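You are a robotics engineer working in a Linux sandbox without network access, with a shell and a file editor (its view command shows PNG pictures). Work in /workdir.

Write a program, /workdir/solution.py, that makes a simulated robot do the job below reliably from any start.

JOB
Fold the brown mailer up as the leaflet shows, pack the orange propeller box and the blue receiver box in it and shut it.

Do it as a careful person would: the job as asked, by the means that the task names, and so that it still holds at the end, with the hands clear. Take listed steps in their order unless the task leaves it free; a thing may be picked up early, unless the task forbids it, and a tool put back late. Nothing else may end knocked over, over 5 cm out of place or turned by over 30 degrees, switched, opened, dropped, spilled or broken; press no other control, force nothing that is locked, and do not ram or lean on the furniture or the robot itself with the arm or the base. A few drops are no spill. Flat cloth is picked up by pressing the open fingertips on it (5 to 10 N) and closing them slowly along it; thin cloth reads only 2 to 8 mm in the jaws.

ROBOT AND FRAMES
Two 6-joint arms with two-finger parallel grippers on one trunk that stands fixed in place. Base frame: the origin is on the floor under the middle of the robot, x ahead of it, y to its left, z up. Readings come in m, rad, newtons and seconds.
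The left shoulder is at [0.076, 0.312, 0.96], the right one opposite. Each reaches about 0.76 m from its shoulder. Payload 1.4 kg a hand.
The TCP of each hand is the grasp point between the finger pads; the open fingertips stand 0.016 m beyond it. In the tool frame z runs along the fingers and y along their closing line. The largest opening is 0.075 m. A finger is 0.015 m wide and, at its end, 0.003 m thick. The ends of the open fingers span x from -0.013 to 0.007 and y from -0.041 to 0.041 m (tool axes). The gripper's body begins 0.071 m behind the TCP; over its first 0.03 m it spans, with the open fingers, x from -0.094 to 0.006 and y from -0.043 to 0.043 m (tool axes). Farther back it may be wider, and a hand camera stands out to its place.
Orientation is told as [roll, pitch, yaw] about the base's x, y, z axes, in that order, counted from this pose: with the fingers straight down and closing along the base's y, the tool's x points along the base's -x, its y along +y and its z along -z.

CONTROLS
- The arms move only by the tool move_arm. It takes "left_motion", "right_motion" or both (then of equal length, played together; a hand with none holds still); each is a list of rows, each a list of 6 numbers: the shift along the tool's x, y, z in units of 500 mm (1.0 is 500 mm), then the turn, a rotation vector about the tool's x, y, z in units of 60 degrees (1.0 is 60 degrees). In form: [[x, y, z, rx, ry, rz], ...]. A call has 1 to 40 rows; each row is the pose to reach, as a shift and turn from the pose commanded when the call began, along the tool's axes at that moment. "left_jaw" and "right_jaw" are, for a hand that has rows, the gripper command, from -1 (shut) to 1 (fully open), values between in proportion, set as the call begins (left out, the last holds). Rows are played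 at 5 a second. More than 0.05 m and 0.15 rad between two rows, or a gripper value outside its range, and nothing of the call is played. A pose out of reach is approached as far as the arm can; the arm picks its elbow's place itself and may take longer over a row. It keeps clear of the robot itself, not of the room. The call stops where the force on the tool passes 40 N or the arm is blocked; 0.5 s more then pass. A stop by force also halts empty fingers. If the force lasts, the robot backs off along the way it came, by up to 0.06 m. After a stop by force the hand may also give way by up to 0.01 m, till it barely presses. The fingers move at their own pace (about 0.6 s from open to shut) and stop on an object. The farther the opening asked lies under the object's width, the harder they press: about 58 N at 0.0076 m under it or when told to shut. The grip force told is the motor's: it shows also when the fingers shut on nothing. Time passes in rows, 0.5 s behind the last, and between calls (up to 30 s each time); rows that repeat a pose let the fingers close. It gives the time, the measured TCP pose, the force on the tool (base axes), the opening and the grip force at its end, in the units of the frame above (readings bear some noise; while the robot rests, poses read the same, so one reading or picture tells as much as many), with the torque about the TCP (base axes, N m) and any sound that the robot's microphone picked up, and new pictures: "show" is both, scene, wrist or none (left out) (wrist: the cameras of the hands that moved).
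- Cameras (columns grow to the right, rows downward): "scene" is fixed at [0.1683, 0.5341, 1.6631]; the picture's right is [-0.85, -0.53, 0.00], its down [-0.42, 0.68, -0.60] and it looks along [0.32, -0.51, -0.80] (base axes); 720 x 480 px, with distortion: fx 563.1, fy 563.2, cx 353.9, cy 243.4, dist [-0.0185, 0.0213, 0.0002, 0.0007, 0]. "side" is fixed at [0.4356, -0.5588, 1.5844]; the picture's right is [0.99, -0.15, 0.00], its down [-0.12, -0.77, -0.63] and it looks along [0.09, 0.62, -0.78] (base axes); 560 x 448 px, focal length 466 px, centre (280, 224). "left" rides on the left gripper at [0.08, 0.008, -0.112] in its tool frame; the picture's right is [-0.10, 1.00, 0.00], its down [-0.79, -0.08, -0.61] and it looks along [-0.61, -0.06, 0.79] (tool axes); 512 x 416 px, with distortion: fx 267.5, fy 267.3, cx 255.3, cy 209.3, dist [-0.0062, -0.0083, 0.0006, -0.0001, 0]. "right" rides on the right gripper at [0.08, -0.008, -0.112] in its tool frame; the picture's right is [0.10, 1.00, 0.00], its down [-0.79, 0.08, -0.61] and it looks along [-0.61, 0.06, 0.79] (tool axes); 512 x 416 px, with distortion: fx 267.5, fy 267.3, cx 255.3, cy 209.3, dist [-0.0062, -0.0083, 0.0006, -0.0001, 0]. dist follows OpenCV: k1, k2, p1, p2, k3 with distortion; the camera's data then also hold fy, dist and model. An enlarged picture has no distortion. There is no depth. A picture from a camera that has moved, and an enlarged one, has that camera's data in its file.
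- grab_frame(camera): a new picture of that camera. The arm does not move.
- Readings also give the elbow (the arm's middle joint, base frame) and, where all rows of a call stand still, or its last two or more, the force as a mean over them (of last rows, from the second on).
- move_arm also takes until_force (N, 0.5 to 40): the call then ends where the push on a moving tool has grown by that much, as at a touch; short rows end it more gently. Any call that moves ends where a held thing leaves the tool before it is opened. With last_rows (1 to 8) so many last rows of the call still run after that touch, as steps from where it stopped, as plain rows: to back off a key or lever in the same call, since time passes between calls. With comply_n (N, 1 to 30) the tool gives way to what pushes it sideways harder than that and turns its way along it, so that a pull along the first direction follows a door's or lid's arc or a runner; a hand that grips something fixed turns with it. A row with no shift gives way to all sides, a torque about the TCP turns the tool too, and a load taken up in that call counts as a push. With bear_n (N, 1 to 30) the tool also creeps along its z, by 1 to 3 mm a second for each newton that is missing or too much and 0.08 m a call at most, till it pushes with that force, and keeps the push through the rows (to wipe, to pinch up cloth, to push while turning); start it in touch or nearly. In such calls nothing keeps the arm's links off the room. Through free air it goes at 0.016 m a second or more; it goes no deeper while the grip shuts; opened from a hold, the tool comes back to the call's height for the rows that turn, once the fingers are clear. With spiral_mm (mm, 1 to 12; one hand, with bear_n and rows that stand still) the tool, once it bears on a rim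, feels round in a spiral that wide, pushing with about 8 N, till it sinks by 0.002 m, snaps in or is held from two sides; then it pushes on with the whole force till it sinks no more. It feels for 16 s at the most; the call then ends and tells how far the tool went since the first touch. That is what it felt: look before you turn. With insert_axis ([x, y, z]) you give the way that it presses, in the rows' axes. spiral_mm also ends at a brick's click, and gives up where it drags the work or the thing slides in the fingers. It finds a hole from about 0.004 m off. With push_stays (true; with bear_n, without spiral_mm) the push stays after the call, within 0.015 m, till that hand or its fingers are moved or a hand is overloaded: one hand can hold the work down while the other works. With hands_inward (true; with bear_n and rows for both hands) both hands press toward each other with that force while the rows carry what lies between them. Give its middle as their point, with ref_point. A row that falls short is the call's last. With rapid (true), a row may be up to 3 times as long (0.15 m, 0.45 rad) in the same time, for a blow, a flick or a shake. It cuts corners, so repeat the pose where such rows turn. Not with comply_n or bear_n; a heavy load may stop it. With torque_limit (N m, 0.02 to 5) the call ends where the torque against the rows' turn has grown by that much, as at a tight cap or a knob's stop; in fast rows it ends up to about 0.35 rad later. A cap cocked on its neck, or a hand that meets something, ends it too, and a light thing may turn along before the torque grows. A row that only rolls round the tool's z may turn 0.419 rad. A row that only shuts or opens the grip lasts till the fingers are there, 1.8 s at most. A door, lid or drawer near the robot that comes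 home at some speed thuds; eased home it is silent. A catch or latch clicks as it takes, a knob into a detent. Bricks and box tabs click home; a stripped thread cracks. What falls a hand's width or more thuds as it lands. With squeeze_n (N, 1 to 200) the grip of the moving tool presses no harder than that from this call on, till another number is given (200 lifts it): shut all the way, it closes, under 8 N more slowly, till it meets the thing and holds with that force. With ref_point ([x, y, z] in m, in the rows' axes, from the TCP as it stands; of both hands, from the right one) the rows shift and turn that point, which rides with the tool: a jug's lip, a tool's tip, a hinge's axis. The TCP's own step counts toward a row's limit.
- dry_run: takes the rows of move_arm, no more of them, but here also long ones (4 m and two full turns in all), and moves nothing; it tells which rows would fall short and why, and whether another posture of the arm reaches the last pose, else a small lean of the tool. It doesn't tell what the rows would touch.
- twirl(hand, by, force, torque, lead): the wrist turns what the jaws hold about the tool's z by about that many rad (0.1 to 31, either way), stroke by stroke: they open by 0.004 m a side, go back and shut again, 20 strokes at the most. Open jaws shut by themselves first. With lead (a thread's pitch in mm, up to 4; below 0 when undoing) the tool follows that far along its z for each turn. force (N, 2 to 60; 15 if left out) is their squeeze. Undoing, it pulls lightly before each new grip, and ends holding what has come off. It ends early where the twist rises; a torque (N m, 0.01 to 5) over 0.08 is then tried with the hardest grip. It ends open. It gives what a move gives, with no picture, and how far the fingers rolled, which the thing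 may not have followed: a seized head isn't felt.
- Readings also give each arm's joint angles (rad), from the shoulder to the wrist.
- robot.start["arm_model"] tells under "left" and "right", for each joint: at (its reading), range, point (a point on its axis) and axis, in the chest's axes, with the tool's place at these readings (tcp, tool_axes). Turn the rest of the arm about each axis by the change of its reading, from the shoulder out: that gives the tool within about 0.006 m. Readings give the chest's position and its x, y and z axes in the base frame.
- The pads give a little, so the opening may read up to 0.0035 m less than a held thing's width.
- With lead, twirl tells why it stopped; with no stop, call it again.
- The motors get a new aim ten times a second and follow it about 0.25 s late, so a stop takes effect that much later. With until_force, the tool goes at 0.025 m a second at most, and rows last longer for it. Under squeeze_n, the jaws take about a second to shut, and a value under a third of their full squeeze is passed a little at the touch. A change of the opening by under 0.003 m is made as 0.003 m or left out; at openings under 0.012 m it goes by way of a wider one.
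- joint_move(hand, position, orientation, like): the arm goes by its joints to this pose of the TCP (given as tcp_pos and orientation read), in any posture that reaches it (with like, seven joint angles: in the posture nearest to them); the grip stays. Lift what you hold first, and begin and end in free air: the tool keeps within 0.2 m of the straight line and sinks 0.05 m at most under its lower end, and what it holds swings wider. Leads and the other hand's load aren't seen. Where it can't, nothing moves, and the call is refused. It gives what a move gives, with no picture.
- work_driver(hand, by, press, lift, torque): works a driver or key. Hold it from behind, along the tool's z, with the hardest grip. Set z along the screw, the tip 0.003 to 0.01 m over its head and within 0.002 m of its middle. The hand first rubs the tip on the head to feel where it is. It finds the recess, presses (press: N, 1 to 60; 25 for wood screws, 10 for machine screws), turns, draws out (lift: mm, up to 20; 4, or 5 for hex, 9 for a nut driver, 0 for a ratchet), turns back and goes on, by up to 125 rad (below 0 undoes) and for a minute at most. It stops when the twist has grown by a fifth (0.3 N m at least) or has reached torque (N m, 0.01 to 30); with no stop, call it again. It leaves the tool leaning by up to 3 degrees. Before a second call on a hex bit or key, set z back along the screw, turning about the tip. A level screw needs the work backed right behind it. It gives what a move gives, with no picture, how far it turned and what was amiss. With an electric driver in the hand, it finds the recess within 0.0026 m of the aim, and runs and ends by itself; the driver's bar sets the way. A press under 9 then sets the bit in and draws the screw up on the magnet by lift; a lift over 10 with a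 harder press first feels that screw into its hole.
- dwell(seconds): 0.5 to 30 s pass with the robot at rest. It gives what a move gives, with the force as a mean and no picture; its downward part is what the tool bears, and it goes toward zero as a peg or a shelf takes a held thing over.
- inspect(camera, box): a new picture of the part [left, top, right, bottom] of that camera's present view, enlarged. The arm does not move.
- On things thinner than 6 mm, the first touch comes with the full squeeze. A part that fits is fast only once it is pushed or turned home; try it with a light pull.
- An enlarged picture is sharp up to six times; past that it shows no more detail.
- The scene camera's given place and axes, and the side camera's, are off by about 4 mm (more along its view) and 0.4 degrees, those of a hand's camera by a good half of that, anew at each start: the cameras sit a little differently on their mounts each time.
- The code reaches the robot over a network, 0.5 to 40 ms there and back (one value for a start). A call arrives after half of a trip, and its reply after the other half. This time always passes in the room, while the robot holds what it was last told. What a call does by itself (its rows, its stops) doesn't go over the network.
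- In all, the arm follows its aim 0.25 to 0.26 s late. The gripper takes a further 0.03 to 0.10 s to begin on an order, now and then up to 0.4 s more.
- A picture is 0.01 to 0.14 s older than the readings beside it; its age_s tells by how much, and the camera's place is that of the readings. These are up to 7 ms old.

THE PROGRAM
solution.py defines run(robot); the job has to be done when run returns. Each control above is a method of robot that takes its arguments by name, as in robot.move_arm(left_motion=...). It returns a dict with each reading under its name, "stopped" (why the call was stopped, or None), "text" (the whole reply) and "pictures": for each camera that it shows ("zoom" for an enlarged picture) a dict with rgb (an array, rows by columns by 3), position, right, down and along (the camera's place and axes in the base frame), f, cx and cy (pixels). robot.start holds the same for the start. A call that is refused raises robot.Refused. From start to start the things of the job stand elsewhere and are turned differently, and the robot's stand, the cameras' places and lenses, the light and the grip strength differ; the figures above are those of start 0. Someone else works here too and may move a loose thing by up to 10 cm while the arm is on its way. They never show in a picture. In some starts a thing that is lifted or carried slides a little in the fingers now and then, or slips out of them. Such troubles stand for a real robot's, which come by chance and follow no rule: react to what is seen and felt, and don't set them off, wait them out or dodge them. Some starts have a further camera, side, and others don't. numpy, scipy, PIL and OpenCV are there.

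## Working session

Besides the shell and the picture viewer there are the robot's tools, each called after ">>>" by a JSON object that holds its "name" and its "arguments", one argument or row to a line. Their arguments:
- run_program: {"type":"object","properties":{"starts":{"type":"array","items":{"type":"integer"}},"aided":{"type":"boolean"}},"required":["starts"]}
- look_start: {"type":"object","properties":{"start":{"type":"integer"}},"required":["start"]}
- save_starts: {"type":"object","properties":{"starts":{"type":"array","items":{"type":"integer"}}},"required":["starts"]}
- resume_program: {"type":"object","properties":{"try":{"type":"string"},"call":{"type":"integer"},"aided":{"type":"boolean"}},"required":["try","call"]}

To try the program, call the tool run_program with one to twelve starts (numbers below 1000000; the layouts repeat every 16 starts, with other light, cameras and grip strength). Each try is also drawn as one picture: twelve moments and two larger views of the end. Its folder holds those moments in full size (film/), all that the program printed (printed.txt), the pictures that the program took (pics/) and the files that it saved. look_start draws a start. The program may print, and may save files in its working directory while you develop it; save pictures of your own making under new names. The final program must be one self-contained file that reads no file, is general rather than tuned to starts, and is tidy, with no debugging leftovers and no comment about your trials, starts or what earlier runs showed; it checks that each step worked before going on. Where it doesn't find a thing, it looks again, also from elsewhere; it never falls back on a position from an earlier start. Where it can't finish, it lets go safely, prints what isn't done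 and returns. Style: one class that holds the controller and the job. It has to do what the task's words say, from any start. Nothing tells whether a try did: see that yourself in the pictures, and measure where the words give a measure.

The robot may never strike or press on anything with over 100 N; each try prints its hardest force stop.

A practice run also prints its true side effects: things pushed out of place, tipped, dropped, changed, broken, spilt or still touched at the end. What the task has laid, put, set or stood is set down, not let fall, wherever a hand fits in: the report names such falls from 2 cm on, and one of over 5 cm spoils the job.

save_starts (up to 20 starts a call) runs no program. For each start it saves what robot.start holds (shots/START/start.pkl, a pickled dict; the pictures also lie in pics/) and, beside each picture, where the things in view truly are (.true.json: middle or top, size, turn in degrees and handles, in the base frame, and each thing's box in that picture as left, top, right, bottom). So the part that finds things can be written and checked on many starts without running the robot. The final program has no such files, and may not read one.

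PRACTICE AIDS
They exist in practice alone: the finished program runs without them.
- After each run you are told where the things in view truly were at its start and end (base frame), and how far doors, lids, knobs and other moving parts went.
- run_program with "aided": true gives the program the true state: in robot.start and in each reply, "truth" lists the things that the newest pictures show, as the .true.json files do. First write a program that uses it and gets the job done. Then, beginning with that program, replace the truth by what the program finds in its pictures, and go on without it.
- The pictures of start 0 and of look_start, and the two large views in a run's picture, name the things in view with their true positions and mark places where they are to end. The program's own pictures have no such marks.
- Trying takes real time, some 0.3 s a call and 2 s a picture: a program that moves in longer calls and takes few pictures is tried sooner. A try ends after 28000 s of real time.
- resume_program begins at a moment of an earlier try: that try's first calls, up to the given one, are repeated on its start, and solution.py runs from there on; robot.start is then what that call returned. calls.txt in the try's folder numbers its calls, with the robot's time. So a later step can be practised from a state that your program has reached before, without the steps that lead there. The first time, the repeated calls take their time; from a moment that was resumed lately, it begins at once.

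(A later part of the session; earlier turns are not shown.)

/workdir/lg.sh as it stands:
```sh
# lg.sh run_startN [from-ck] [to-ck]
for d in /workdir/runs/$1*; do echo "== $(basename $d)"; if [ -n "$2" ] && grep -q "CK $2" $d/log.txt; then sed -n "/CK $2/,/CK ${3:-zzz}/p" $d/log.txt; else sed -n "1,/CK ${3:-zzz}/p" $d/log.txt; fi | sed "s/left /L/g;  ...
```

```bash
cd /workdir && cat src/f_steps.py; cat dev.py
```

```text
    # ---------------------------------------------------------------- sliding the mailer

    def slide(self, tracks):
        """Press the shut fingertips on a thing at the first point of each hand's track and draw it along the rest."""
        poses = {}
        for hand, track in tracks.items():
            way = track[-1] - track[-2]
            lag = way / np.linalg.norm(way) * min(14, 4 + np.linalg.norm(track[-1] - track[0]) / 2)
            track = np.vstack([track, track[-1] + np.outer([0.5, 1, 1, 1], lag)]) + [0, 0, 1.5]
            choices = [[hand_pose(point, SIDE[hand] * camera, lean) for point in track]
                       for lean in (0, 8, 16, 28, 40) for camera in (120, 90, 150, 65, 180)]
            poses[hand] = max(choices, key=lambda choice: min(0.1, self.reachable(hand, choice[::3])))
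        self.travel({hand: shift(z=4) @ poses[hand][0] for hand in poses}, dict.fromkeys(poses, 0))
        self.play({hand: poses[hand][:1] * 4 + poses[hand] for hand in poses}, bear_n=4)
        self.glide({hand: [shift(z=60) @ self.aim[hand]] for hand in poses})
        for hand in poses:
            self.resync(hand)

    def places_toward(self, goal, pivot, share, count):
        """Poses of the mailer on a share of the way to the goal, turning about the pivot."""
        way = apply(goal, pivot) - apply(self.mailer, pivot)
        swing = wrap(heading(goal[:, 0]) - heading(self.mailer[:, 0]))
        return [shift(*way * min(1, 2 * k if share < 1 else k)) @ self.mailer @ shift(*pivot) @ turn('z', swing * k)
                @ inv(shift(*pivot)) for k in np.linspace(0, share, count)]

    def placed(self, goal, slack=1.0):
        off = inv(goal) @ self.mailer
        return np.hypot(*off[:2, 3]) < 15 * slack and abs(heading(off[:, 0])) < 6 * slack

    def slide_blank(self, goal):
        """Draw and turn the flat blank with both hands to a pose in which both arms can work on it."""
        rows, columns = np.nonzero(cv2.distanceTransform(np.uint8(BLANK.chart >= 0), cv2.DIST_L2, 3)[::10, ::10] > 18)
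        spots = np.c_[columns * 10 - 300, rows * 10 - 300, np.full(len(rows), CARD)]

        def usable(share):
            tracks = np.stack([apply(place, spots) for place in self.places_toward(goal, [0, 48, 0], share, 26)], 1)
            return {hand: tracks[(tracks[..., 0].min(1) > max(270, self.mat[0, 0] + 5)) &
                                 (np.hypot(tracks[..., 0] - 60, tracks[..., 1] - 300 * side).max(1) < 505)]
                    for hand, side in SIDE.items()}

        for _ in self.until(lambda: self.placed(goal), 'the blank would not slide into place', 9):
            swing = abs(wrap(heading(goal[:, 0]) - heading(self.mailer[:, 0])))
            for share in np.array([1, 0.6]) / np.ceil(swing / 60 + 0.01):
                tracks = usable(share)
                apart = tracks['left'][:, None, ::5] - tracks['right'][None, :, ::5]
                score = np.minimum(apart[..., 1].min(2), 270) - 0.05 * np.abs(apart[..., 0]).max(2)
                if score.size and score.max() > 222:
                    left, right = np.unravel_index(score.argmax(), score.shape)
                    self.slide({'left': tracks['left'][left], 'right': tracks['right'][right]})
                    self.mailer = self.places_toward(goal, [0, 48, 0], share, 2)[-1]
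                    break
            else:
                way = apply(goal, [0, 48, 0]) - apply(self.mailer, [0, 48, 0])
                starts = apply(self.mailer, spots)
                starts = starts[np.minimum(starts[:, 0], starts[:, 0] + way[0]) > max(270, self.mat[0, 0] + 5)]
                far = {hand: np.hypot(starts[:, 0] - 60, starts[:, 1] - 300 * side) for hand, side in SIDE.items()}
                hand = min(far, key=lambda hand: far[hand].min())
                start = starts[(np.maximum(far[hand], 470) + 0.1 * np.linalg.norm(starts - self.mailer[:3, 3], axis=1)).argmin()]
                self.park(OTHER[hand])
                self.slide({hand: start + np.outer(np.linspace(0, 1, 26), way)})
                self.mailer = shift(*way) @ self.mailer
            self.watch(*SIDE, stray=30)

    def park(self, *hands):
        away = {hand: self.parked(hand) for hand in hands if np.abs(self.aim[hand] - self.parked(hand)).max() > 1}
        if away:
            self.travel(away)

    # ---------------------------------------------------------------- folding

    def crease(self, panel):
        """Frame on the table under a panel's crease in the flat blank, x pointing away from the middle."""
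        return self.mailer @ BLANK.creases[panel][0]

    def across(self, crease, pad, out, lean, reach):
        """A hand that closes across a crease, its camera toward the robot and its fingers swung outward by `out`. The
        point `pad` lies on the closing line at the fingertips, `reach` outward of the middle."""
        side = -np.sign(crease[0, 1])
        middle = np.array(pad) - reach * np.array([cos(out), 0, sin(out)])
        return crease @ hand_pose(middle, 90 * side, lean, -side * out)

    def hand_at(self, panel):
        """The hand on whose side a panel lies."""
        return 'left' if self.crease(panel)[1, 0] > 0 else 'right'

    def loosen(self, panel, along, length, lean, swing):
        """Raise a flat flap a little: one fingertip bears inside the crease while the other takes the flap's edge and
        swings it up."""
        hand, crease = self.hand_at(panel), self.crease(panel)
        self.travel({hand: self.across(crease, [length + 5.5, along, 6], -0.8, lean, 37.5)}, {hand: 75})
        with suppress(InterruptedError):
            self.press(hand, 20)
            self.move(hand, jaw=0, rest=7, squeeze_n=12)
            self.press(hand, 24)
            width, depth = self.opening(hand), self.aim[hand][2, 3] + 1
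            inner = (inv(crease) @ self.tip(hand))[0, 3] - width / 2
            for out in range(3, swing + 1, 3):
                if self.opening(hand) > length:
                    self.move(hand, self.across(crease, [inner, along, depth], out, lean, -width / 2), pace=6, rest=0)
                    depth -= np.clip((27 - self.push(hand)) / 4, -1, 2)
            self.robot.dwell(seconds=4)
        self.say('loosened',hand[0],[panel],((0,0,0),200))
        self.move(hand, shift(z=2) @ self.tip(hand), jaw=75, rest=4, squeeze_n=200)
        self.rise(hand, 40, rest=0)
        self.expect(panel, 10, 6)

    def hold(self, hand, pose, force):
        """Bear on the floor with shut fingers. That may draw the mailer along, so the other hand's camera looks again."""
        self.travel({hand: shift(z=7) @ pose}, {hand: 0})
        self.press(hand, force)
        self.look(OTHER[hand])

    def ramp(self, crease, angle, radius, along, out, beyond, width, lean=12):
        """The outer finger's pad on a flap's edge that stands at an angle, the fingertip `beyond` it."""
        edge = [radius * cos(angle), along, CARD + radius * sin(angle)]
        return self.across(crease, edge, out, lean, width / 2) @ shift(z=beyond)

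    def fold_front(self):
        hand = self.hand_at('front')
        self.hold(OTHER[hand], self.across(self.crease('front'), [-87, 0, CARD], 32, 12, 0), 14)
        crease = self.crease('front')

        def pose(angle, radius):
            return self.ramp(crease, angle, radius, -22, np.interp(angle, [16, 50, 140], [-24, -28, -26]),
                             np.interp(angle, [26, 58, 90, 140], [12, 14, 11, 6]), 24)

        self.travel({hand: self.across(crease, [62, -22, 3], -24, 12, 12)}, {hand: 24})
        self.move(hand, pose(26, 50), pace=6, rest=0)
        self.move(hand, *[pose(angle, np.interp(angle, [26, 60], [50, 53])) for angle in range(30, 143, 4)], pace=8)
        self.say('front on',hand[0],['front','left front ear'],((0,0,0),200))
        self.robot.dwell(seconds=12)
        self.move(hand, *[pose(angle, 55) for angle in range(134, 65, -6)], pace=8, rest=0)
        self.rise(hand, 45)
        self.rise(OTHER[hand], 30)
        self.expect('front', 90, 35)
        for end in SIDE:
            self.expect(end + ' front ear', -24, 12)

    def fold_back(self):
        hand = self.hand_at('back')
        self.hold(OTHER[hand], self.across(self.crease('back'), [-37, 0, CARD], 31, 12, 0), 17)
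        crease = self.crease('back')
        P=['back','lid','tuck']; Z=((0,60,50),200)

        def under(angle, radius):
            return self.ramp(crease, angle, radius, 0, np.interp(angle, [3, 20, 45, 70], [-24, -28, -22, -4]),
                             np.interp(angle, [3, 15, 50], [8, 12, 20]), 40)

        def holding(angle, grip, back=0, lead=0):
            hinge = np.array([57 * cos(angle), 0, 57 * sin(angle) + CARD / 2])
            return self.across(crease, hinge + grip * np.array([sin(back), 0, cos(back)]), -back, 12, lead)

        def leading(angle):
            return holding(angle, grip - np.interp(angle, [0, 20, 80, 104], [0, -2, -1, 3]),
                           np.interp(angle, [40, 90, 112, 140], [0, 18, 18, 0]), np.interp(angle, [0, 50, 95, 112, 138], [4, 18, 18, 8, 3]))

        def wall():
            return heading(apply(inv(crease) @ self.tip(hand), [0, 0, grip])[::2])

        edge = apply(inv(BLANK.creases['back'][0]) @ panel_frames(self.fold)['tuck'], [0, 260.5, -CARD])[::2]
        first, radius = max(2.8, heading(edge)), np.hypot(*edge)
        start = shift(*crease[:3, 0] * 13) @ under(first, radius)
        self.travel({hand: start @ shift(z=-first / 2)}, {hand: 40})
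        self.move(hand, start, *[under(angle, radius - np.interp(angle, [3, 10, 70], [0, 2, 4])) for angle in np.arange(first, 71, 2.5)],
                  self.across(crease, [70, 0, 96], -2, 12, 20), pace=10)
        self.move(hand, holding(0, 88), jaw=0, rest=5)
        self.press(hand, 6)
        grip = self.tip(hand)[2, 3] - CARD / 2
        self.move(hand, *map(leading, range(0, 97, 4)), pace=6)
        self.say('96 %.0f'%wall(),hand[0],P,Z)
        angle = 96
        while wall() < 106 and angle < 124:
            angle += 6
            self.move(hand, leading(angle), pace=6)
        away = self.across(crease, [-84, 0, 80], 31, 12, 0)
        self.move(OTHER[hand], away, shift(*crease[:3, 0] * -100) @ away)
        self.move(hand, *map(leading, range(angle + 4, 155, 4)), pace=6)
        self.say('back on',hand[0],P,Z)
        self.robot.dwell(seconds=12)
        self.move(hand, *[holding(angle, grip, (148 - angle) / 3) for angle in range(144, 91, -4)], pace=6)
        self.move(hand, jaw=45, rest=3)
        self.move(hand, self.aim[hand] @ shift(z=-95))
        for panel, angle, doubt in (('back', 87, 28), ('lid', -23, 28), ('tuck', 20, 15), ('left back ear', -20, 12),
                                    ('right back ear', -20, 12), ('left wing', 0, 5), ('right wing', 0, 5)):
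            self.expect(panel, angle, doubt)

    def steer(self, goal, slack=1.0):
        """Take the front wall between the fingers and draw the mailer to a pose."""
        if self.placed(goal, slack):
            return
        for _ in self.until(lambda: self.placed(goal), 'the mailer would not turn into place', 6):
            lid = self.obstacles([])
            lid = lid[np.abs(lid[:, 2]) > 70]
            grips = [(hand, hand_pose([30 * side, -51 - 45 * cos(self.fold['front']), 34], 90 - 90 * side, lean))
                     for hand in SIDE for side in (1, -1) for lean in (0, 15, 30)]
            grips = [(hand, grip) for hand, grip in grips if self.mailer[1, 1] * SIDE[hand] < 0.5
                     and self.apart(self.balls(hand, self.mailer @ grip, 44), lid) > 15]
            if not grips:
                return
            for share in (1, 0.6, 0.3):
                places = self.places_toward(goal, [0, 0, 0], share, 25)
                slacks = [self.reachable(hand, [shift(z=z) @ place @ grip for place in places[::6] for z in (0, 60)])
                          for hand, grip in grips]
                if max(slacks) > 0.05:
                    break
            hand, grip = grips[np.argmax(slacks)]
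            self.park(OTHER[hand])
            self.travel({hand: shift(z=50) @ self.mailer @ grip}, {hand: 44})
            self.move(hand, self.mailer @ grip, pace=10)
            self.move(hand, jaw=0, rest=5)
            self.move(hand, *[shift(z=2.5) @ place @ grip for place in places], places[-1] @ grip, pace=8, rest=2)
            self.move(hand, jaw=30, rest=4)
            self.rise(hand, 60)
            self.mailer = places[-1]
            self.watch(*SIDE, stray=14)

    def beside(self, hand, point, lean, out, reach=0.0):
        """A hand at its own end of the mailer, closing along X, with the camera toward the robot and the wrist tilted
        outward. The point's X counts outward; it lies on the closing line, `reach` inward of the fingertips' middle."""
        x, y, z = point
        side = SIDE[hand]
        return self.at([-side * (x + reach * cos(out)), y, z - reach * sin(out)], -90, lean, side * out)

    def hold_floor(self, hand, y=0):
        if self.tip(hand)[2, 3] > 15:
            self.stand_by(OTHER[hand], out=110)
            self.hold(hand, self.beside(hand, [14, y, CARD], 24, 22), 22)

    def fold_ear(self, hand, wall, last):
        """Sweep an ear inward with the shut fingertips, low down so that its wall hardly gives."""
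        ear = f'{hand} {wall} ear'

        def pose(angle, behind=6):
            frame = panel_frames({**self.fold, ear: angle, wall: min(87, self.fold[wall]) - np.interp(angle, [90, 150], [0, 6])})[ear]
            x, y, z = apply(frame, [-SIDE[hand] * 119, 66 if wall == 'back' else -66, -behind])
            return self.beside(hand, [abs(x), y, z], np.interp(angle, [0, 70], [14, 31 if wall == 'back' else 23]), 47)

        first = self.fold[ear] - 3
        start = pose(first, 20)
        self.travel({hand: start @ shift(z=-40)}, {hand: 0})
        self.move(hand, start, *map(pose, np.linspace(first, last, 18)), pace=8, rest=2)
        self.robot.dwell(seconds=6)
        self.move(hand, *map(pose, np.linspace(last, 60, 10)), pose(60) @ shift(z=-50), pace=10)
        self.say('ear off','',[wall,ear],((-SIDE[hand]*80,0,30),110))
        self.expect(ear, 86, 35)
        self.expect(wall, self.fold[wall] - 5, 8)

    def raise_side(self, hand):
        """Scoop the side flap up, then pinch it and break its upper crease, so that this crease leads in the roll."""
        crease = self.crease(hand + ' outer')

        def under(angle, radius, beyond):
            return self.ramp(crease, angle, radius, 0, np.interp(angle, [5, 40, 70], [-30, -34, -30]), beyond, 36, 20)

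        def pinch(outer, slope, reach=0):
            top = [57 * cos(outer), -8 * crease[0, 1], CARD / 2 + 57 * sin(outer)]
            return self.across(crease, top, slope - 90, 20, reach) @ shift(z=3)

        P=[hand+' '+n for n in ('outer','top','inner','front ear','back ear')]+['front','back']; Z=((-SIDE[hand]*110,0,50),130)
        self.travel({hand: self.across(crease, [123, 0, 3], -30, 20, 18)}, {hand: 36})
< truncated lines 261-284 >
...  self.travel({hand: pose(first) @ shift(z=-45)}, {hand: 34})
        self.move(hand, pose(first), pace=10)
        self.move(hand, jaw=0, rest=5, squeeze_n=8)
        self.move(hand, *[shift(*self.mailer[:3, 1] * -sign * k * 9) @ pose(first + k * (94 - first)) for k in np.linspace(0, 1, 5)], pace=4, rest=3)
        P=[hand+' '+n for n in ('front ear','back ear')]+['front','back']
        self.move(hand, self.tip(hand), jaw=30, rest=3, squeeze_n=200)
        self.move(hand, self.aim[hand] @ shift(z=-45))
        self.say('levelled','',P,((-SIDE[hand]*80,0,50),110))
        self.expect(wall, 88, 8)

    def roll_side(self, hand):
        """Push the side flap up and over the ears with one finger, close the other on it, and draw its tab down."""
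        def on_inner(outer, rolled, radius, out, width, behind=2.0):
            slope, top = outer + rolled, outer + min(90, 0.8 * rolled)
            x = 86 + 57 * cos(outer) + 4.7 * cos(top) + radius * cos(slope) + behind * sin(slope)
            z = CARD / 2 + 57 * sin(outer) + 4.7 * sin(top) + radius * sin(slope) - behind * cos(slope)
            return self.beside(hand, [x, 0, z], 21, out, width / 2)

        P=[hand+' '+n for n in ('outer','top','inner','front ear','back ear')]+['front','back']; Z=((-SIDE[hand]*80,0,50),110)
        outer, rolled = self.fold[hand + ' outer'], self.fold[hand + ' top'] + self.fold[hand + ' inner']
        start = on_inner(outer, rolled, 38, 30, 60, 24)
        self.travel({hand: start @ shift(z=-30)}, {hand: 60})
        self.move(hand, start, on_inner(outer + 10, rolled + 3, 38, 30, 60, 8), on_inner(72, rolled + 5, 37, 28, 60, 4),
                  on_inner(86, max(50, rolled + 10), 36, 26, 60), on_inner(92, max(65, rolled + 15), 35, 24, 60),
                  on_inner(92, 80, 34, 22, 60), pace=7)
        for rolled, out, width in ((84, 21, 45), (104, 17, 41), (122, 13, 35), (138, 9, 28), (152, 5, 20)):
            self.move(hand, on_inner(91, rolled, 33, out, width), jaw=width, pace=6, rest=0)
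        self.move(hand, self.beside(hand, [79, 0, 13], 21, 0), pace=6, rest=0)
        self.move(hand, self.beside(hand, [83, 0, 17], 21, 0), jaw=0, rest=6, squeeze_n=40)
        self.say('shut',hand[0],P,Z)
        clicks, height = self.clicks, self.tip(hand)[2, 3]
        self.move(hand, jaw=0, rest=2, squeeze_n=14)
        for sink in (7, 11, 15, 18):
            if self.clicks == clicks:
                self.move(hand, self.beside(hand, [83, 0, height - sink], 21, 0), pace=3)
                self.say('z%d'%sink,hand[0],P[:3],Z)
        self.move(hand, shift(z=2) @ self.tip(hand), jaw=30, rest=3, squeeze_n=200)
        self.rise(hand, 70)
        self.say('off',hand[0],P,Z)
        for panel, sprung in (('outer', 51), ('top', 55), ('inner', 55)):
            self.expect(f'{hand} {panel}', 90, 4 if self.clicks > clicks else 16, sprung)

# ---- development harness
import pickle, base64, zlib, time
from scipy.spatial import cKDTree
np.set_printoptions(precision=1,suppress=True,linewidth=200)
class Proxy:
    def __init__(s,r,n=0): s.dry=0; s._r=r; s.n=n; s.start=r.start; s.Refused=r.Refused; s.truth={}; s.note(r.start)
    def note(s,o):
        for t in o.get('truth',[]) if isinstance(o,dict) else []: s.truth[t['name']]=t
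    def __getattr__(s,k):
        f=getattr(s._r,k)
        def g(**kw):
            if k=='move_arm' and getattr(s,'dry',0):
                t=s._r.dry_run(**{a:b for a,b in kw.items() if a.endswith('motion')})['text']; s.n+=1
                if 'short' in t and 'no row' not in t.lower(): print('DRY',s.n,'gap',round(s.dry),t[:150])
            s.n+=1; o=f(**kw); s.note(o)
            if k in('inspect','grab_frame'): s.pic=o['pictures']['zoom' if k=='inspect' else kw['camera']]
            if k=='move_arm':
                if o['stopped']: print('STOP',s.n,o['stopped'][:150])
                elif not o['text'].startswith('time_s'): print('NOTE',s.n,o['text'].split('time_s')[0][:250])
                for w in ('click','thud','crack','sound'):
                    if w in o['text']: i=o['text'].find(w); print('SOUND',s.n,o['text'][max(0,i-30):i+50].replace('\n',' ')); break
            return o
        return g
def _i(v): return ','.join(str(round(float(x))) for x in v)
def tname(n):
    return 'brown mailer '+{'front':'front wall','back':'back wall','tuck':'tuck flap'}.get(n,n).replace('outer','outer wall').replace('inner','inner wall').replace(' top',' wall top').replace('wing','lid wing')
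def _box(lo,hi,st):
    g=[np.linspace(a,b,max(2,int(np.ceil((b-a)/st))+1)) for a,b in zip(lo,hi)]
    P=np.stack(np.meshgrid(*g,indexing='ij'),-1).reshape(-1,3); return P[((P==lo)|(P==hi)).any(1)]
def _cyl(a,b,r,st):
    a,b=np.array(a,float),np.array(b,float); d=b-a; L=np.linalg.norm(d); d/=L
    u=np.cross(d,[.3,.5,.81]); u/=np.linalg.norm(u); v=np.cross(d,u); t=np.linspace(0,2*np.pi,int(2*np.pi*r/st)+1)[:-1]
    ring=np.outer(np.cos(t),u)+np.outer(np.sin(t),v)
    return np.vstack([a+d*s+ring*r for s in np.linspace(0,L,int(L/st)+2)]+[a+ring[::2]*r/2,b+ring[::2]*r/2,[a,b]])
def _fing():
    P=[]
    for d in np.r_[0,3,7,np.arange(12,85,6)]:
        x0=np.interp(d,[0,16,40,58,68,72,90],[-8,-20,-40,-60,-90,-95,-95]); x1=np.interp(d,[0,30],[4.5,6]); t=np.interp(d,[0,30,75,90],[3,9.5,25,25])
        for x in np.linspace(x0,x1,int((x1-x0)/7)+2):
            tt=3+(t-3)*np.clip((x-x0)/(-20-x0+1e-9),.45,1) if x<-20 else t
            P+=[(x,0,-d),(x,tt,-d)]+([(x,tt/2,-d)] if tt>10 and x in(x0,x1) else [])
    return np.array(P)
_F=_fing()
_B={sg:np.vstack([_box([-94,-43,-101],[6,43,-87],10),_cyl([-48,0,-101],[-48,0,-206],30,11),_box([-104,-15,-128],[-80,15,-91],10),_box([-15,-6+8*sg,-135],[66,6+8*sg,-123],12),_box([66,-13+8*sg,-146],[97,13+8*sg,-115],10)]) for sg in(1,-1)}
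def cloud(j,h,T,w,arm=True):
    P=apply(T,np.vstack([_F+[0,w/2,0],(_F+[0,w/2,0])*[1,-1,1],_B[SIDE[h]]]))
    if not arm: return P
    S,E,G,W,_=j.links(h,j.solve(h,T)[0]); y=S[:3,1]; A=lambda F,*p:apply(F,p)
    return np.vstack([P,_cyl(A(G,25,0,-74),A(G,90,0,-74),33,14),_cyl(A(G,35,0,-44),G[:3,3],30,16),_cyl(G[:3,3]-y*42,G[:3,3]+y*42,36,16),_cyl(G[:3,3],A(E,-60,0,0),36,20),_cyl(E[:3,3]-y*50,E[:3,3]+y*50,50,22)])
PANELS={n:(a,b,c,np.c_[o,np.zeros(len(o))]) for n,(a,b,c,o) in mailer_panels().items()}
def pframes(ang):
    T={}
    for n,(par,c,a,_) in PANELS.items():
        H=turn('z',a)@shift(c); T[n]=shift(z=.75) if par is None else T[par]@H@turn('y',-ang.get(n,0))@inv(H)
    return T
def polydist(P,poly):
    a=poly[:,:2]; b=np.roll(a,-1,0); d=b-a; v=P[:,None,:2]-a
    t=np.clip((v*d).sum(-1)/(d*d).sum(-1),0,1); e=np.linalg.norm(v-t[...,None]*d,axis=-1).min(1)
    cr=((a[:,1]>P[:,None,1])!=(b[:,1]>P[:,None,1]))&(v[...,0]<v[...,1]*d[:,0]/(d[:,1]+1e-12))
    return np.hypot(np.where(cr.sum(1)%2,0,e),P[:,2])
def shelfgap(P):
    e=np.stack([P[:,0]-172,P[:,2]-155],1); return (np.linalg.norm(np.maximum(e,0),axis=1)+np.minimum(e.max(1),0)).min()
def cardgap(j,P,ang,lim=12):
    T=pframes(ang); g={n:polydist(apply(inv(j.mailer@T[n]),P),PANELS[n][3]).min() for n in PANELS}
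    return {n:round(float(v)) for n,v in g.items() if v<lim}
class Dev(MailerJob):
    AIDED=True; CHECK=True
    def play(s,paths,jaws=None,**o):
        if s.CHECK:
            n=max(map(len,paths.values())); w={h:(jaws or {}).get(h,s.opening(h)) for h in SIDE}; lo=dict(gap=999,shelf=999,slack=9)
            for i in sorted({*range(0,n,3),n-1}):
                T={h:paths[h][min(i,len(paths[h])-1)] if h in paths else s.aim[h] for h in SIDE}
                P={h:cloud(s,h,T[h],w[h]) for h in SIDE}
                lo['gap']=min(lo['gap'],cKDTree(P['left']).query(P['right'][::2],distance_upper_bound=60)[0].min())
                for h in paths: lo['shelf']=min(lo['shelf'],shelfgap(P[h])); lo['slack']=min(lo['slack'],s.joints_for(h,T[h])[1])
            s.robot.dry=lo['gap']<45 and lo['gap']
            if lo['gap']<12 or lo['shelf']<3 or lo['slack']<.02: print('WARN',s.robot.n+1,list(paths),{k:round(float(v),2) for k,v in lo.items()})
        r=MailerJob.play(s,paths,jaws,**o)
        for h in paths:
            e=s.tip(h)[:3,3]-s.aim[h][:3,3]
            if np.linalg.norm(e)>20 and len(paths[h])>1 and paths[h][-1] is paths[h][-2]: print('FAR',s.robot.n,h,e,np.round(s.reply[h+'_force']))
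        return r
    def usecal(s,st):
        for h in SIDE:
            c=CAL[st,h]; tool=shift(z=-16)@twist(np.r_[np.array(c['tp'])*1000,c['tr']])@shift(z=16)
            s.error[h]=np.r_[c['off'],c['sag'],untwist(tool),np.array(c['bp'])*1000,c['br']]; s.aim[h]=s.true_pose(h,s.command[h])
    def zoom(s,p=(0,0,30),half=150,cam=None):
        cam=cam or getattr(s,'CAM','scene'); pics=s.__dict__.setdefault('_pics',{})
        if cam not in pics: pics[cam]={k:v for k,v in s.robot.grab_frame(camera=cam)['pictures'][cam].items() if k!='rgb'}
        c=pics[cam]; d=(apply(s.mailer,p)+[0,0,740])/1000-c['position']; z=d@c['along']; u,v=c['f']*(d@c['right'])/z+c['cx'],c['f']*(d@c['down'])/z+c['cy']; r=c['f']*half/1000/z
        W,H=(720,480) if cam=='scene' else (560,448)
        return s.robot.inspect(camera=cam,box=[int(max(0,u-r)),int(max(0,v-r)),int(min(W,u+r)),int(min(H,v+r))])
    def true_state(s):
        t=s.robot.truth; m=t['brown mailer']
        return shift(m['centre'][0]*1000,m['centre'][1]*1000)@turn('z',m['yaw']),{n:t[tname(n)]['now'] if tname(n) in t else 0. for n in PANELS}
    def true_boxes(s):
        for n,k in (('orange','orange propeller box'),('blue','blue receiver box')):
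            t=s.robot.truth[k]; s.box[n]=shift(t['centre'][0]*1000,t['centre'][1]*1000,t['foot_top_z'][0]*1000-740)@turn('z',t['yaw'])
    def boxes(s):
        s.true_boxes(); M=s.true_state()[0]
        print({n:((inv(M)@b)[:3,3].round().tolist(),round(heading((inv(M)@b)[:,0]))) for n,b in s.box.items()})
    def cheat(s,*a,**k):
        s.zoom(*a,**k); s.mailer,s.fold=s.true_state()
    def say(s,tag,hands='',parts=(),pic=None):
        if not getattr(s,'VERB',0): return
        if pic is not None: s.zoom(*pic)
        out=[s.robot.n,tag]
        for h in SIDE:
            if h[0] in hands:
                p=s.local_tip(h)[:3,3]; out+=[h[0],_i(p),'e',_i(p-(inv(s.mailer)@s.aim[h])[:3,3]),'F',_i(s.mailer[:3,:3].T@s.reply[h+'_force']),'w',round(s.opening(h))]
        if parts and 'brown mailer' in s.robot.truth:
            M,f=s.true_state(); D=inv(s.mailer)@M; out+=['|',_i([f[n] for n in parts]),'|',_i([*D[:2,3],heading(D[:,0]),s.robot.truth['brown mailer']['tilt']])]
        for n,k in (('orange','orange propeller box'),('blue','blue receiver box')):
            if str(tag).endswith(n) and k in s.robot.truth: t=s.robot.truth[k]; out+=['box',_i(apply(inv(s.tip('left' if hands=='l' else 'right')),np.array(t['centre'])*1000-[0,0,740])),'tilt',t.get('tilt')]
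        print(*out)
    def check(s,name):
        d={k:v for k,v in s.__dict__.items() if k not in('robot','reply','start','fixed')}; d['_fixed']={c:_strip(v) for c,v in s.fixed.items()}; d['_shape']={c:v.free.shape for c,v in s.fixed.items()}; d['_n']=s.robot.n; d['_reply']={k:v for k,v in s.reply.items() if k not in('pictures','truth','text')}; d['_truth']=s.robot.truth
        pickle.dump(d,open(f'ck_{name}.pkl','wb')); print('CK',name,s.robot.n,'t',s.reply['time_s'])
def begin(robot,cls=None):
    if not CK: return (cls or Dev)(Proxy(robot))
    j=object.__new__(cls or Dev); j.robot=Proxy(robot); j.reply=robot.dwell(seconds=.5); restore(j,pickle.loads(zlib.decompress(base64.b64decode(CK[min(CK,key=lambda t:abs(t+.6-j.reply['time_s']))])))); j.robot.n+=1; return j
def restore(j,d):
    j.robot.n=d.pop('_n'); j.robot.truth=d.pop('_truth'); j.fixed=d.pop('_fixed'); last=d.pop('_reply')
    if 'left_tcp_pos' not in j.reply: j.reply=last
    for c,sh in d.pop('_shape').items(): j.fixed[c].light=j.fixed[c].free=np.ones(sh,np.float32)
    j.__dict__.update(d)
def _strip(v): return SimpleNamespace(**{k:x for k,x in v.__dict__.items() if k in('camera','given','pose','focal','centre','call','pic')})
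def _see(s,*a):
    v=MailerJob.see(s,*a); v.call=s.robot.n; p=s.robot.pic; v.pic={**p,'rgb':cv2.imencode('.jpg',p['rgb'],[cv2.IMWRITE_JPEG_QUALITY,94,cv2.IMWRITE_JPEG_SAMPLING_FACTOR,cv2.IMWRITE_JPEG_SAMPLING_FACTOR_444])[1]}; return v
def _note(s,kind,*a):
    t=s.robot.truth
    if kind=='box':
        name,score,found=a; k={'orange':'orange propeller box','blue':'blue receiver box'}[name]; o=[]
        if k in t: o=[s.box[name][:2,3]-np.array(t[k]['centre'][:2])*1000,round(wrap(heading(s.box[name][:,0])-t[k]['yaw'],180))]
        print(s.robot.n,'box',name,'%.2f %.2f'%(score,found),*o)
    if kind=='interrupted': print(s.robot.n,'INTERRUPTED',a[0],[f'{f.name}:{f.lineno}' for f in traceback.extract_tb(a[0].__traceback__)][1:6])
    if kind=='packed': print(s.robot.n,'packed',a[0],_i(np.array(a[1])*100))
    if kind=='sight': s.__dict__.setdefault('_q',[]).append(f'{a[0].camera[:2]}{a[1]*100:.0f}')
    if kind=='cal':
        print('sights',len(s._q),'worst',sorted(s._q,key=lambda q:q[2:])[:3]); s._q=[]
        pickle.dump(dict(sights=[(_strip(v),p,w) for v,p,w in a[0]],apexes=a[1],mailer=s.mailer,mat=s.mat,seat=s.seat,skew=s.skew,truth=t),open('cal_%d.pkl'%s.robot.n,'wb'))
    if kind=='look':
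        views,stray,fit=a; found,pose,fold=fit.found,fit.pose,fit.fold; o=[]
        d={k:v for k,v in s.__dict__.items() if k not in('robot','fixed')}; d['reply']={k:v for k,v in s.reply.items() if k not in('pictures','truth','text')}
        pickle.dump(dict(state=d,views=[_strip(v) for v in views],stray=stray,truth=t),open('look_%d.pkl'%s.robot.n,'wb'))
        if 'brown mailer' in t:
            M,f=s.true_state(); D=inv(M)@pose; e={n:round(fold[n]-f[n]) for n in f if abs(fold[n]-f[n])>(8 if 'ear' in n else 5)}
            o=[D[:2,3],round(heading(D[:,0])),e or '']
        if np.hypot(*fit.values[:2])>9 and stray<10 or abs(fit.values[2])>3.5 and stray<10: print(s.robot.n,'moved',_i(fit.values[:3]),[f.name for f in traceback.extract_stack()[-5:-2]])
        if not getattr(s,'QUIET',0) or found<.4 or stray==45 or o and (o[2] or np.abs(o[0]-s.__dict__.setdefault('_off',o[0])).max()>3): print(s.robot.n,'look',''.join(v.camera[1] for v in views),'%.2f'%found,*o)
Dev.see=_see; Dev.note=_note
STAGES=['prepare','clear_way','raise_front','raise_back','fold_ears','raise_sides','roll_sides','pack','fold_wings','fold_tuck','shut']
import builtins,traceback
def print(*a,**k):
    if __name__=='__main__': return builtins.print(*a,**k)
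    with open('log.txt','a') as f: builtins.print(*a,file=f)
def stages(j,first=0,last=11):
    s=None
    try:
        for s in STAGES[first:last]:
            j.work_through(getattr(j,s)); j.check(s)
        if last==11: j.park(*SIDE)
        builtins.print('OK')
    except RuntimeError as e: print('UNFINISHED',e); builtins.print('UNFINISHED',s,e)
    except Exception: print(traceback.format_exc()); builtins.print('CRASH',s,traceback.format_exc()[-300:])
    print({n.replace('left ','L').replace('right ','R'):round(v) for n,v in j.true_state()[1].items() if abs(v)>2})
```

```bash
cd /workdir && ls runs | grep ^085; for s in 16 19; do sh lg.sh 085_start$s roll_sides pack; done
```

```text
085_start10
085_start11
085_start12
085_start13
085_start14
085_start15
085_start16
085_start17
085_start18
085_start19
085_start20
085_start22
== 085_start16
CK roll_sides 503 t 867.5
509 packed orange 111,93,7,55
514 packed blue 0,0,0,0
519 box blue 0.51 0.40 [3.4 0.9] 0
522 box blue 0.56 0.21 [1.6 2.5] 2
526 gripped blue r 332,69,5 e -1,-1,1 F -1,0,0 w 0 box 70,-2,-31 tilt 0
FAR 527 R[-23.   14.8   2.3] [-5.  4.  9.]
533 packed blue 0,0,0,0
538 box blue 0.67 0.43 [2.4 1.3] 2
541 box blue 0.67 0.26 [2.2 0.5] 0
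545 gripped blue r 392,24,5 e -1,0,1 F 1,1,2 w 64 box 2,4,-5 tilt 0
547 over blue r 0,-21,78 e 0,-1,1 F 2,-2,0 w 64 box 4,-1,-5 tilt 3
550 down blue r -1,-12,8 e -1,-4,2 F 2,-3,2 w 64 box 5,1,-5 tilt 2
557 packed blue 1,0,20,63
CK pack 557 t 946.8
== 085_start19
CK roll_sides 584 t 996.7
590 packed orange 0,0,10,47
595 packed blue 0,0,0,0
600 box blue 0.46 0.42 [ 8.5 -0.5] 1
603 box blue 0.65 0.32 [ 9.4 -2.4] 1
607 gripped blue r 327,-101,5 e -1,1,1 F 0,2,0 w 64 box 5,-4,-5 tilt 0
609 over blue r 0,-21,78 e 0,-1,1 F 2,-1,0 w 64 box 4,0,-7 tilt 0
612 down blue r -1,-8,6 e -1,0,0 F -2,1,2 w 64 box 5,1,-7 tilt 0
619 packed blue 70,60,0,90
CK pack 619 t 1048.4
```

```bash
cd /workdir && for s in 18 20 17 16; do sh lg.sh 085_start$s pack | head -60; done
```

```text
== 085_start18
CK pack 679 t 1162.8
696 pinched l -19,56,186 e -1,0,-5 F 1,2,0 w 1 | 1,14 | 1,16,0,0
698 stood l -19,32,182 e -1,-1,-5 F 1,2,1 w 1 | 10,17 | 1,16,0,0
706 borne l -18,39,180 e 0,7,5 F -1,-1,5 w 1 | 15,21 | 1,16,0,6
708 moved 0,20,0 [work_through, fold_wings, hold_lid]
708 look ic 0.34 [-1.7  3.5] 0 {lid: -6, tuck: 14}
710 look ic 0.37 [-1.7  3.7] 0 {lid: -7, tuck: 14}
715 wing off | 87,23,16 | 3,-2,0,9
727 pinched r 18,32,192 e 0,0,0 F 1,0,1 w 1 | 6,12 | 0,2,0,0
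729 stood r 17,34,189 e -1,2,2 F -1,0,1 w 1 | 10,25 | 0,2,0,6
737 borne r 18,38,179 e 0,5,5 F 0,0,2 w 1 | 41,17 | 0,8,0,28
740 moved -3,10,1 [work_through, fold_wings, hold_lid]
740 look eci 0.13 [-3.2  1.3] 1 {lid: -36, tuck: 9}
743 look eci 0.15 [13.2 21.1] 0 {lid: -26, tuck: 26}
743 INTERRUPTED the mailer is not to be seen [fold_wings:1477, hold_lid:1234, look:713]
762 pinched r 18,31,192 e 0,0,1 F 0,0,0 w 1 | 6,11 | -1,2,0,0
764 stood r 18,34,189 e 0,2,2 F -1,2,2 w 1 | 12,24 | -1,3,0,8
772 borne r 17,38,179 e -1,6,6 F 0,1,4 w 1 | 43,17 | -1,9,0,29
775 moved -5,11,2 [work_through, fold_wings, hold_lid]
775 look eci 0.13 [-4.2  1.8] 2 {lid: -38, tuck: 21}
778 look eci 0.12 [11.  23.1] 1 {lid: -28}
778 INTERRUPTED the mailer is not to be seen [fold_wings:1477, hold_lid:1234, look:713]
797 pinched r 18,30,192 e 0,0,1 F 0,0,1 w 1 | 6,11 | 0,1,0,0
799 stood r 18,35,189 e 0,2,2 F 0,1,2 w 1 | 13,24 | -1,2,0,9
806 borne r 17,37,180 e -1,5,6 F 0,0,3 w 1 | 40,18 | 0,9,0,28
809 moved -1,17,1 [work_through, fold_wings, hold_lid]
809 look eci 0.12 [-0.6  8.9] 1 {lid: -31}
812 look eci 0.14 [11.1 22.8] 0 {lid: -25}
812 INTERRUPTED the mailer is not to be seen [fold_wings:1477, hold_lid:1234, look:713]
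WARN 828 [right] {gap: 999.0, shelf: 99.95, slack: -0.43}
WARN 829 [right] {gap: 999.0, shelf: 166.71, slack: -0.43}
828 INTERRUPTED the Rarm cannot reach [fold_wings:1475, steer:1005, travel:541, play:1626, play:447]
UNFINISHED the Rarm cannot reach
{front: 90, back: 90, lid: 6, tuck: 11, Lfront ear: 89, Lback ear: 89, Louter: 90, Ltop: 87, Linner: 92, Rfront ear: 89, Rback ear: 89, Router: 90, Rt
== 085_start20
CK pack 581 t 975.8
592 look eic 0.48 [-1.1 -3. ] 0 
597 pinched l -19,57,191 e -1,2,0 F 1,2,1 w 1 | -2,17 | 2,14,0,0
599 stood l -17,34,187 e 1,1,1 F 0,1,2 w 1 | 8,21 | 3,14,0,0
608 borne l -17,43,185 e 1,11,11 F -1,0,6 w 1 | 8,28 | 4,15,-1,5
610 moved 3,14,-1 [work_through, fold_wings, hold_lid]
610 look ic 0.36 [-0.9 -1.2] 0 {lid: -8, tuck: 11}
612 look ic 0.45 [-0.1  0.8] 0 
617 wing off | 85,19,22 | 1,2,0,10
623 look eic 0.51 [-0.4 -2.2] 0 
628 pinched r 19,29,192 e 1,-2,1 F 1,-2,-1 w 1 | 6,13 | 0,3,0,0
630 stood r 19,33,189 e 1,0,2 F 0,0,3 w 1 | 7,26 | 0,3,-1,4
638 borne r 18,39,183 e 0,7,9 F 1,0,4 w 1 | 29,24 | 0,7,-1,21
641 moved 1,16,-1 [work_through, fold_wings, hold_lid]
641 look eci 0.17 [0.6 9. ] 0 {lid: -26, tuck: 13, Lwing: -6}
644 look eci 0.22 [ 1.6 11.6] 3 {lid: -21}
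644 INTERRUPTED the mailer is not to be seen [fold_wings:1477, hold_lid:1234, look:713]
653 look eici 0.47 [-0.5 -3.2] 0 {Lwing: 38}
658 look eici 0.42 [ 0.3 -3.2] 0 {Lwing: 38}
663 pinched r 18,28,190 e 0,-2,-1 F 0,-2,0 w 1 | 7,13 | 0,3,0,0
665 stood r 18,33,188 e 0,1,2 F 1,2,2 w 1 | 8,26 | 0,3,0,5
672 borne r 18,38,182 e 0,6,8 F 1,-1,4 w 1 | 29,23 | 0,6,0,20
675 moved 0,18,-1 [work_through, fold_wings, hold_lid]
675 look eci 0.18 [ 0.7 11.8] -1 {lid: -24, tuck: 9, Lwing: 38}
678 look eci 0.18 [ 0.5 11.2] -3 {lid: -26, tuck: 15, Lwing: 38}
678 INTERRUPTED the mailer is not to be seen [fold_wings:1477, hold_lid:1234, look:713]
696 pinched r 18,28,191 e 0,-1,0 F -1,1,0 w 1 | 7,14 | -1,3,0,0
698 stood r 17,33,189 e -1,0,2 F -1,-1,2 w 1 | 8,25 | -1,3,0,5
706 borne r 17,39,182 e -1,7,9 F 1,0,4 w 1 | 29,24 | -1,7,1,21
709 moved 1,19,1 [work_through, fold_wings, hold_lid]
709 look eci 0.19 [ 1.9 12.6] 1 {lid: -22}
712 look eci 0.18 [ 2.  12.6] 1 {lid: -22, Lwing: -6}
712 INTERRUPTED the mailer is not to be seen [fold_wings:1477, hold_lid:1234, look:713]
730 pinched r 19,29,192 e 1,-1,1 F 0,-1,0 w 1 | 7,13 | -1,3,0,0
732 stood r 18,33,189 e 0,1,2 F -1,1,2 w 1 | 10,25 | -1,4,0,6
740 borne r 18,39,182 e 0,7,9 F 2,0,6 w 1 | 29,24 | -1,7,0,21
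743 moved 2,18,1 [work_through, fold_wings, hold_lid]
743 look eci 0.17 [ 2.8 11.1] 1 {lid: -22}
746 look eci 0.16 [ 2.6 13.2] 1 {lid: -21}
746 INTERRUPTED the mailer is not to be seen [fold_wings:1477, hold_lid:1234, look:713]
UNFINISHED the mailer is not to be seen
{front: 90, back: 90, lid: 29, tuck: 24, Lfront ear: 89, Lback ear: 89, Louter: 90, Ltop: 87, Linner: 92, Rfront ear: 89, Rback ear: 89, Router: 90, R
== 085_start17
CK pack 569 t 964.3
584 pinched l -19,59,191 e -1,1,0 F -1,1,1 w 1 | -3,18 | 4,10,0,0
586 stood l -19,33,187 e -1,1,0 F -1,1,-1 w 1 | 7,21 | 4,10,0,0
594 borne l -18,42,185 e 0,10,11 F -1,-1,6 w 1 | 1,30 | 5,11,1,0
596 moved 3,14,0 [work_through, fold_wings, hold_lid]
601 wing off | 86,1,31 | 3,-2,0,0
612 pinched r 17,52,190 e -1,-1,-2 F 0,2,0 w 1 | -2,17 | 2,5,0,0
614 stood r 17,32,186 e -1,-1,-1 F 0,2,1 w 1 | 6,22 | 2,5,0,0
622 borne r 16,42,184 e -2,10,10 F 0,1,5 w 1 | -2,33 | 2,5,0,0
629 wing off | 87,-1,33 | 2,-2,0,0
CK fold_wings 635 t 1092.5
640 pinched r 18,52,190 e 0,0,-1 F -1,2,0 w 1 | -2,17 | 3,4,-1,0
642 stood r 17,33,186 e -1,1,0 F -1,2,1 w 1 | 4,24 | 3,3,-1,0
651 borne r 17,43,184 e -1,10,11 F 1,0,7 w 1 | -3,34 | 2,3,0,0
655 bent r 17,60,161 e -1,1,6 F 0,0,2 w 1 | -6,89 | 2,3,-1,10
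CK fold_tuck 663 t 1135.2
677 88 r 0,14,151 e 0,-3,1 F 2,-4,0 w 60 | 19,79 | 4,-2,0,0
679 bow r 0,8,129 e 0,-6,2 F 1,-2,1 w 60 | 25,90 | 4,-2,0,0
681 along 32
686 wedged r -2,12,127 e -1,-6,2 F 1,-2,2 w 36 | 34,85 | 2,17,0,0
688 moved -1,18,0 [shut, wedge_tuck, sight_lid]
697 88 r -1,14,151 e -1,-2,1 F 1,-1,1 w 60 | 18,80 | 3,-1,0,0
699 bow r -1,12,128 e -1,-3,1 F 1,-2,1 w 60 | 29,83 | 4,9,0,0
701 moved 1,12,-1 [shut, wedge_tuck, sight_lid]
701 along 34
706 wedged r -3,10,127 e -1,-5,2 F 1,-3,2 w 39 | 33,84 | 3,14,-1,0
708 moved -1,16,0 [shut, wedge_tuck, sight_lid]
WARN 710 [right] {gap: 999.0, shelf: 174.93, slack: -0.26}
709 INTERRUPTED the Rarm cannot reach [shut:1502, free_lid:1255, move:471, glide:468, play:1626]
WARN 714 [left, right] {gap: 999.0, shelf: 100.11, slack: 0.01}
716 look ei 0.50 [-2.9  0.6] 1 {tuck: 25}
720 look eii 0.42 [-2.   0.8] 0 {tuck: 35}
724 88 r 0,14,151 e 0,-2,1 F -1,-1,1 w 60 | 11,91 | 2,-1,0,0
726 bow r 0,11,127 e 0,-4,1 F 1,-2,1 w 60 | 16,101 | 2,-1,0,0
728 along 47
733 wedged r 1,9,115 e -1,-4,1 F 0,0,2 w 52 | 22,113 | 4,0,0,0
737 swung r 1,-10,92 e 0,-3,-1 F -1,1,1 w 52 | 46,114 | 4,0,0,0
741 swung r 0,-16,66 e -1,0,1 F 2,-1,2 w 52 | 67,113 | 3,4,0,0
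745 73 r 0,-25,67 e 0,3,2 F 1,1,2 w 58 | 67,104 | 3,-2,0,0
747 78 r -3,-33,68 e -3,4,2 F 1,0,1 w 68 | 70,103 | 3,-2,0,0
749 84 r -3,-39,66 e -3,5,1 F -1,2,2 w 75 | 78,100 | 2,-2,0,0
751 88 r -3,-40,66 e -3,4,2 F 1,0,2 w 75 | 81,97 | 3,-3,0,0
753 laid r 1,-44,102 e 1,0,-2 F 1,0,-1 w 75 | 81,97 | 3,-3,0,0
761 pressed r 0,-31,69 e 0,0,6 F 1,-1,15 w 0 | 82,97 | 4,0,0,0
765 off r 0,-31,101 e 0,0,-2 F 1,0,-1 w 0 | 81,97 | 3,0,0,0
774 pressed r 0,-30,69 e 0,0,6 F 2,-1,11 w 0 | 82,97 | 3,-1,0,0
777 off r 0,-31,101 e 0,-1,-2 F 1,0,-1 w 0 | 82,97 | 3,-1,0,0
786 pressed r 1,-30,69 e 1,0,6 F 1,1,14 w 0 | 82,96 | 3,-1,0,0
789 off r 0,-30,102 e 0,0,-1 F 1,1,0 w 0 | 82,97 | 3,-1,0,0
UNFINISHED the lid does not stay shut
{front: 89, back: 91, lid: 82, tuck: 97, Lfront ear: 89, Lback ear: 89, Louter: 90, Ltop: 87, Linner: 92, Lwing: 89, Rfront ear: 89, Rback ear: 90, Ro
== 085_start16
CK pack 557 t 946.8
574 pinched l -18,56,191 e 0,0,0 F 1,1,0 w 1 | -4,19 | 0,6,0,0
576 stood l -18,31,187 e 0,-1,0 F 1,1,1 w 1 | 7,20 | 1,6,0,0
584 borne l -17,42,185 e 1,9,10 F -2,-2,5 w 1 | 4,30 | 1,7,0,3
587 moved 1,10,0 [work_through, fold_wings, hold_lid]
587 look ici 0.38 [0.6 2.5] 0 
590 look ici 0.40 [0.7 3.1] 0 
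595 wing off | 87,0,32 | 0,-2,0,0
607 pinched r 18,50,192 e 0,-1,0 F 0,0,0 w 1 | -3,18 | 0,0,0,0
609 stood r 18,33,188 e 0,0,1 F 0,1,2 w 1 | 3,25 | 0,0,0,0
618 borne r 17,42,185 e -1,10,11 F 0,0,6 w 1 | 1,34 | 0,0,0,3
621 look eci 0.35 [-0.5  3.1] 1 
624 look eci 0.38 [-0.4  3.8] 1 
629 wing off | 88,-4,36 | -1,-3,-1,0
CK fold_wings 636 t 1096.6
641 pinched r 18,53,192 e 0,-1,0 F 0,1,1 w 1 | -6,21 | 0,-1,0,0
643 stood r 18,34,188 e 0,1,1 F 0,2,2 w 1 | 1,27 | -1,-1,0,0
652 borne r 17,43,185 e -1,10,11 F 2,0,6 w 1 | -5,37 | -1,-1,0,0
657 bent r 17,60,162 e -1,2,7 F 0,0,0 w 1 | -5,90 | -2,2,0,11
CK fold_tuck 666 t 1141.6
670 88 r 1,14,151 e 1,-3,1 F 1,-2,1 w 60 | 20,79 | 1,-2,1,0
672 bow r 1,10,128 e 1,-5,2 F 1,-3,1 w 60 | 30,82 | -1,7,1,0
675 along 30
680 wedged r 0,13,131 e -1,-4,2 F 1,-2,1 w 34 | 37,69 | 3,23,-5,0
683 moved 2,26,-5 [shut, wedge_tuck, sight_lid]
686 look eci 0.53 [-1.   2.2] 0 
WARN 688 [right] {gap: 999.0, shelf: 179.5, slack: 0.01}
WARN 689 [left, right] {gap: 999.0, shelf: 87.79, slack: 0.01}
697 88 r 0,13,152 e 0,-3,2 F 1,-2,0 w 60 | 18,80 | 1,-1,0,0
699 bow r -1,12,128 e -1,-3,1 F 2,-4,0 w 60 | 32,74 | 2,18,-4,0
702 moved 2,19,-3 [shut, wedge_tuck, sight_lid]
702 along 34
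WARN 704 [right] {gap: 999.0, shelf: 151.03, slack: -0.08}
703 INTERRUPTED the Rarm cannot reach [shut:1502, free_lid:1255, move:471, glide:468, play:1626]
712 look eici 0.50 [-1.2  2.3] 0 {Lwing: -30}
717 look eici 0.43 [-1.   2.4] 0 {Lwing: -21}
721 88 r 0,14,152 e 0,-2,2 F 2,-3,0 w 60 | 18,80 | 0,-2,0,0
723 bow r 1,12,128 e 1,-2,2 F 2,-1,0 w 60 | 32,75 | 0,16,2,0
726 moved 0,18,1 [shut, wedge_tuck, sight_lid]
726 look eci 0.45 [-0.6  1.9] -1 {Lwing: -11}
726 along 33
737 88 r 0,14,152 e 0,-3,2 F 3,-4,1 w 60 | 18,80 | 1,-2,0,0
739 bow r 0,13,129 e 0,-2,2 F 2,-2,0 w 60 | 32,76 | 1,17,1,0
742 moved 0,19,1 [shut, wedge_tuck, sight_lid]
742 along 33
753 88 r 0,14,152 e 0,-3,1 F -3,1,2 w 60 | 19,81 | 2,-2,1,0
755 bow r -1,13,128 e -1,-2,2 F 2,-2,-1 w 60 | 33,74 | 2,17,-3,0
758 moved 2,20,-3 [shut, wedge_tuck, sight_lid]
761 look eci 0.50 [-0.5  2.3] 0 
761 along 33
UNFINISHED the tuck flap is not in
{front: 90, back: 90, lid: 7, tuck: 52, Lfront ear: 89, Lback ear: 90, Louter: 90, Ltop: 87, Linner: 92, Lwing: 88, Rfront ear: 89, Rback ear: 90, Rou
```

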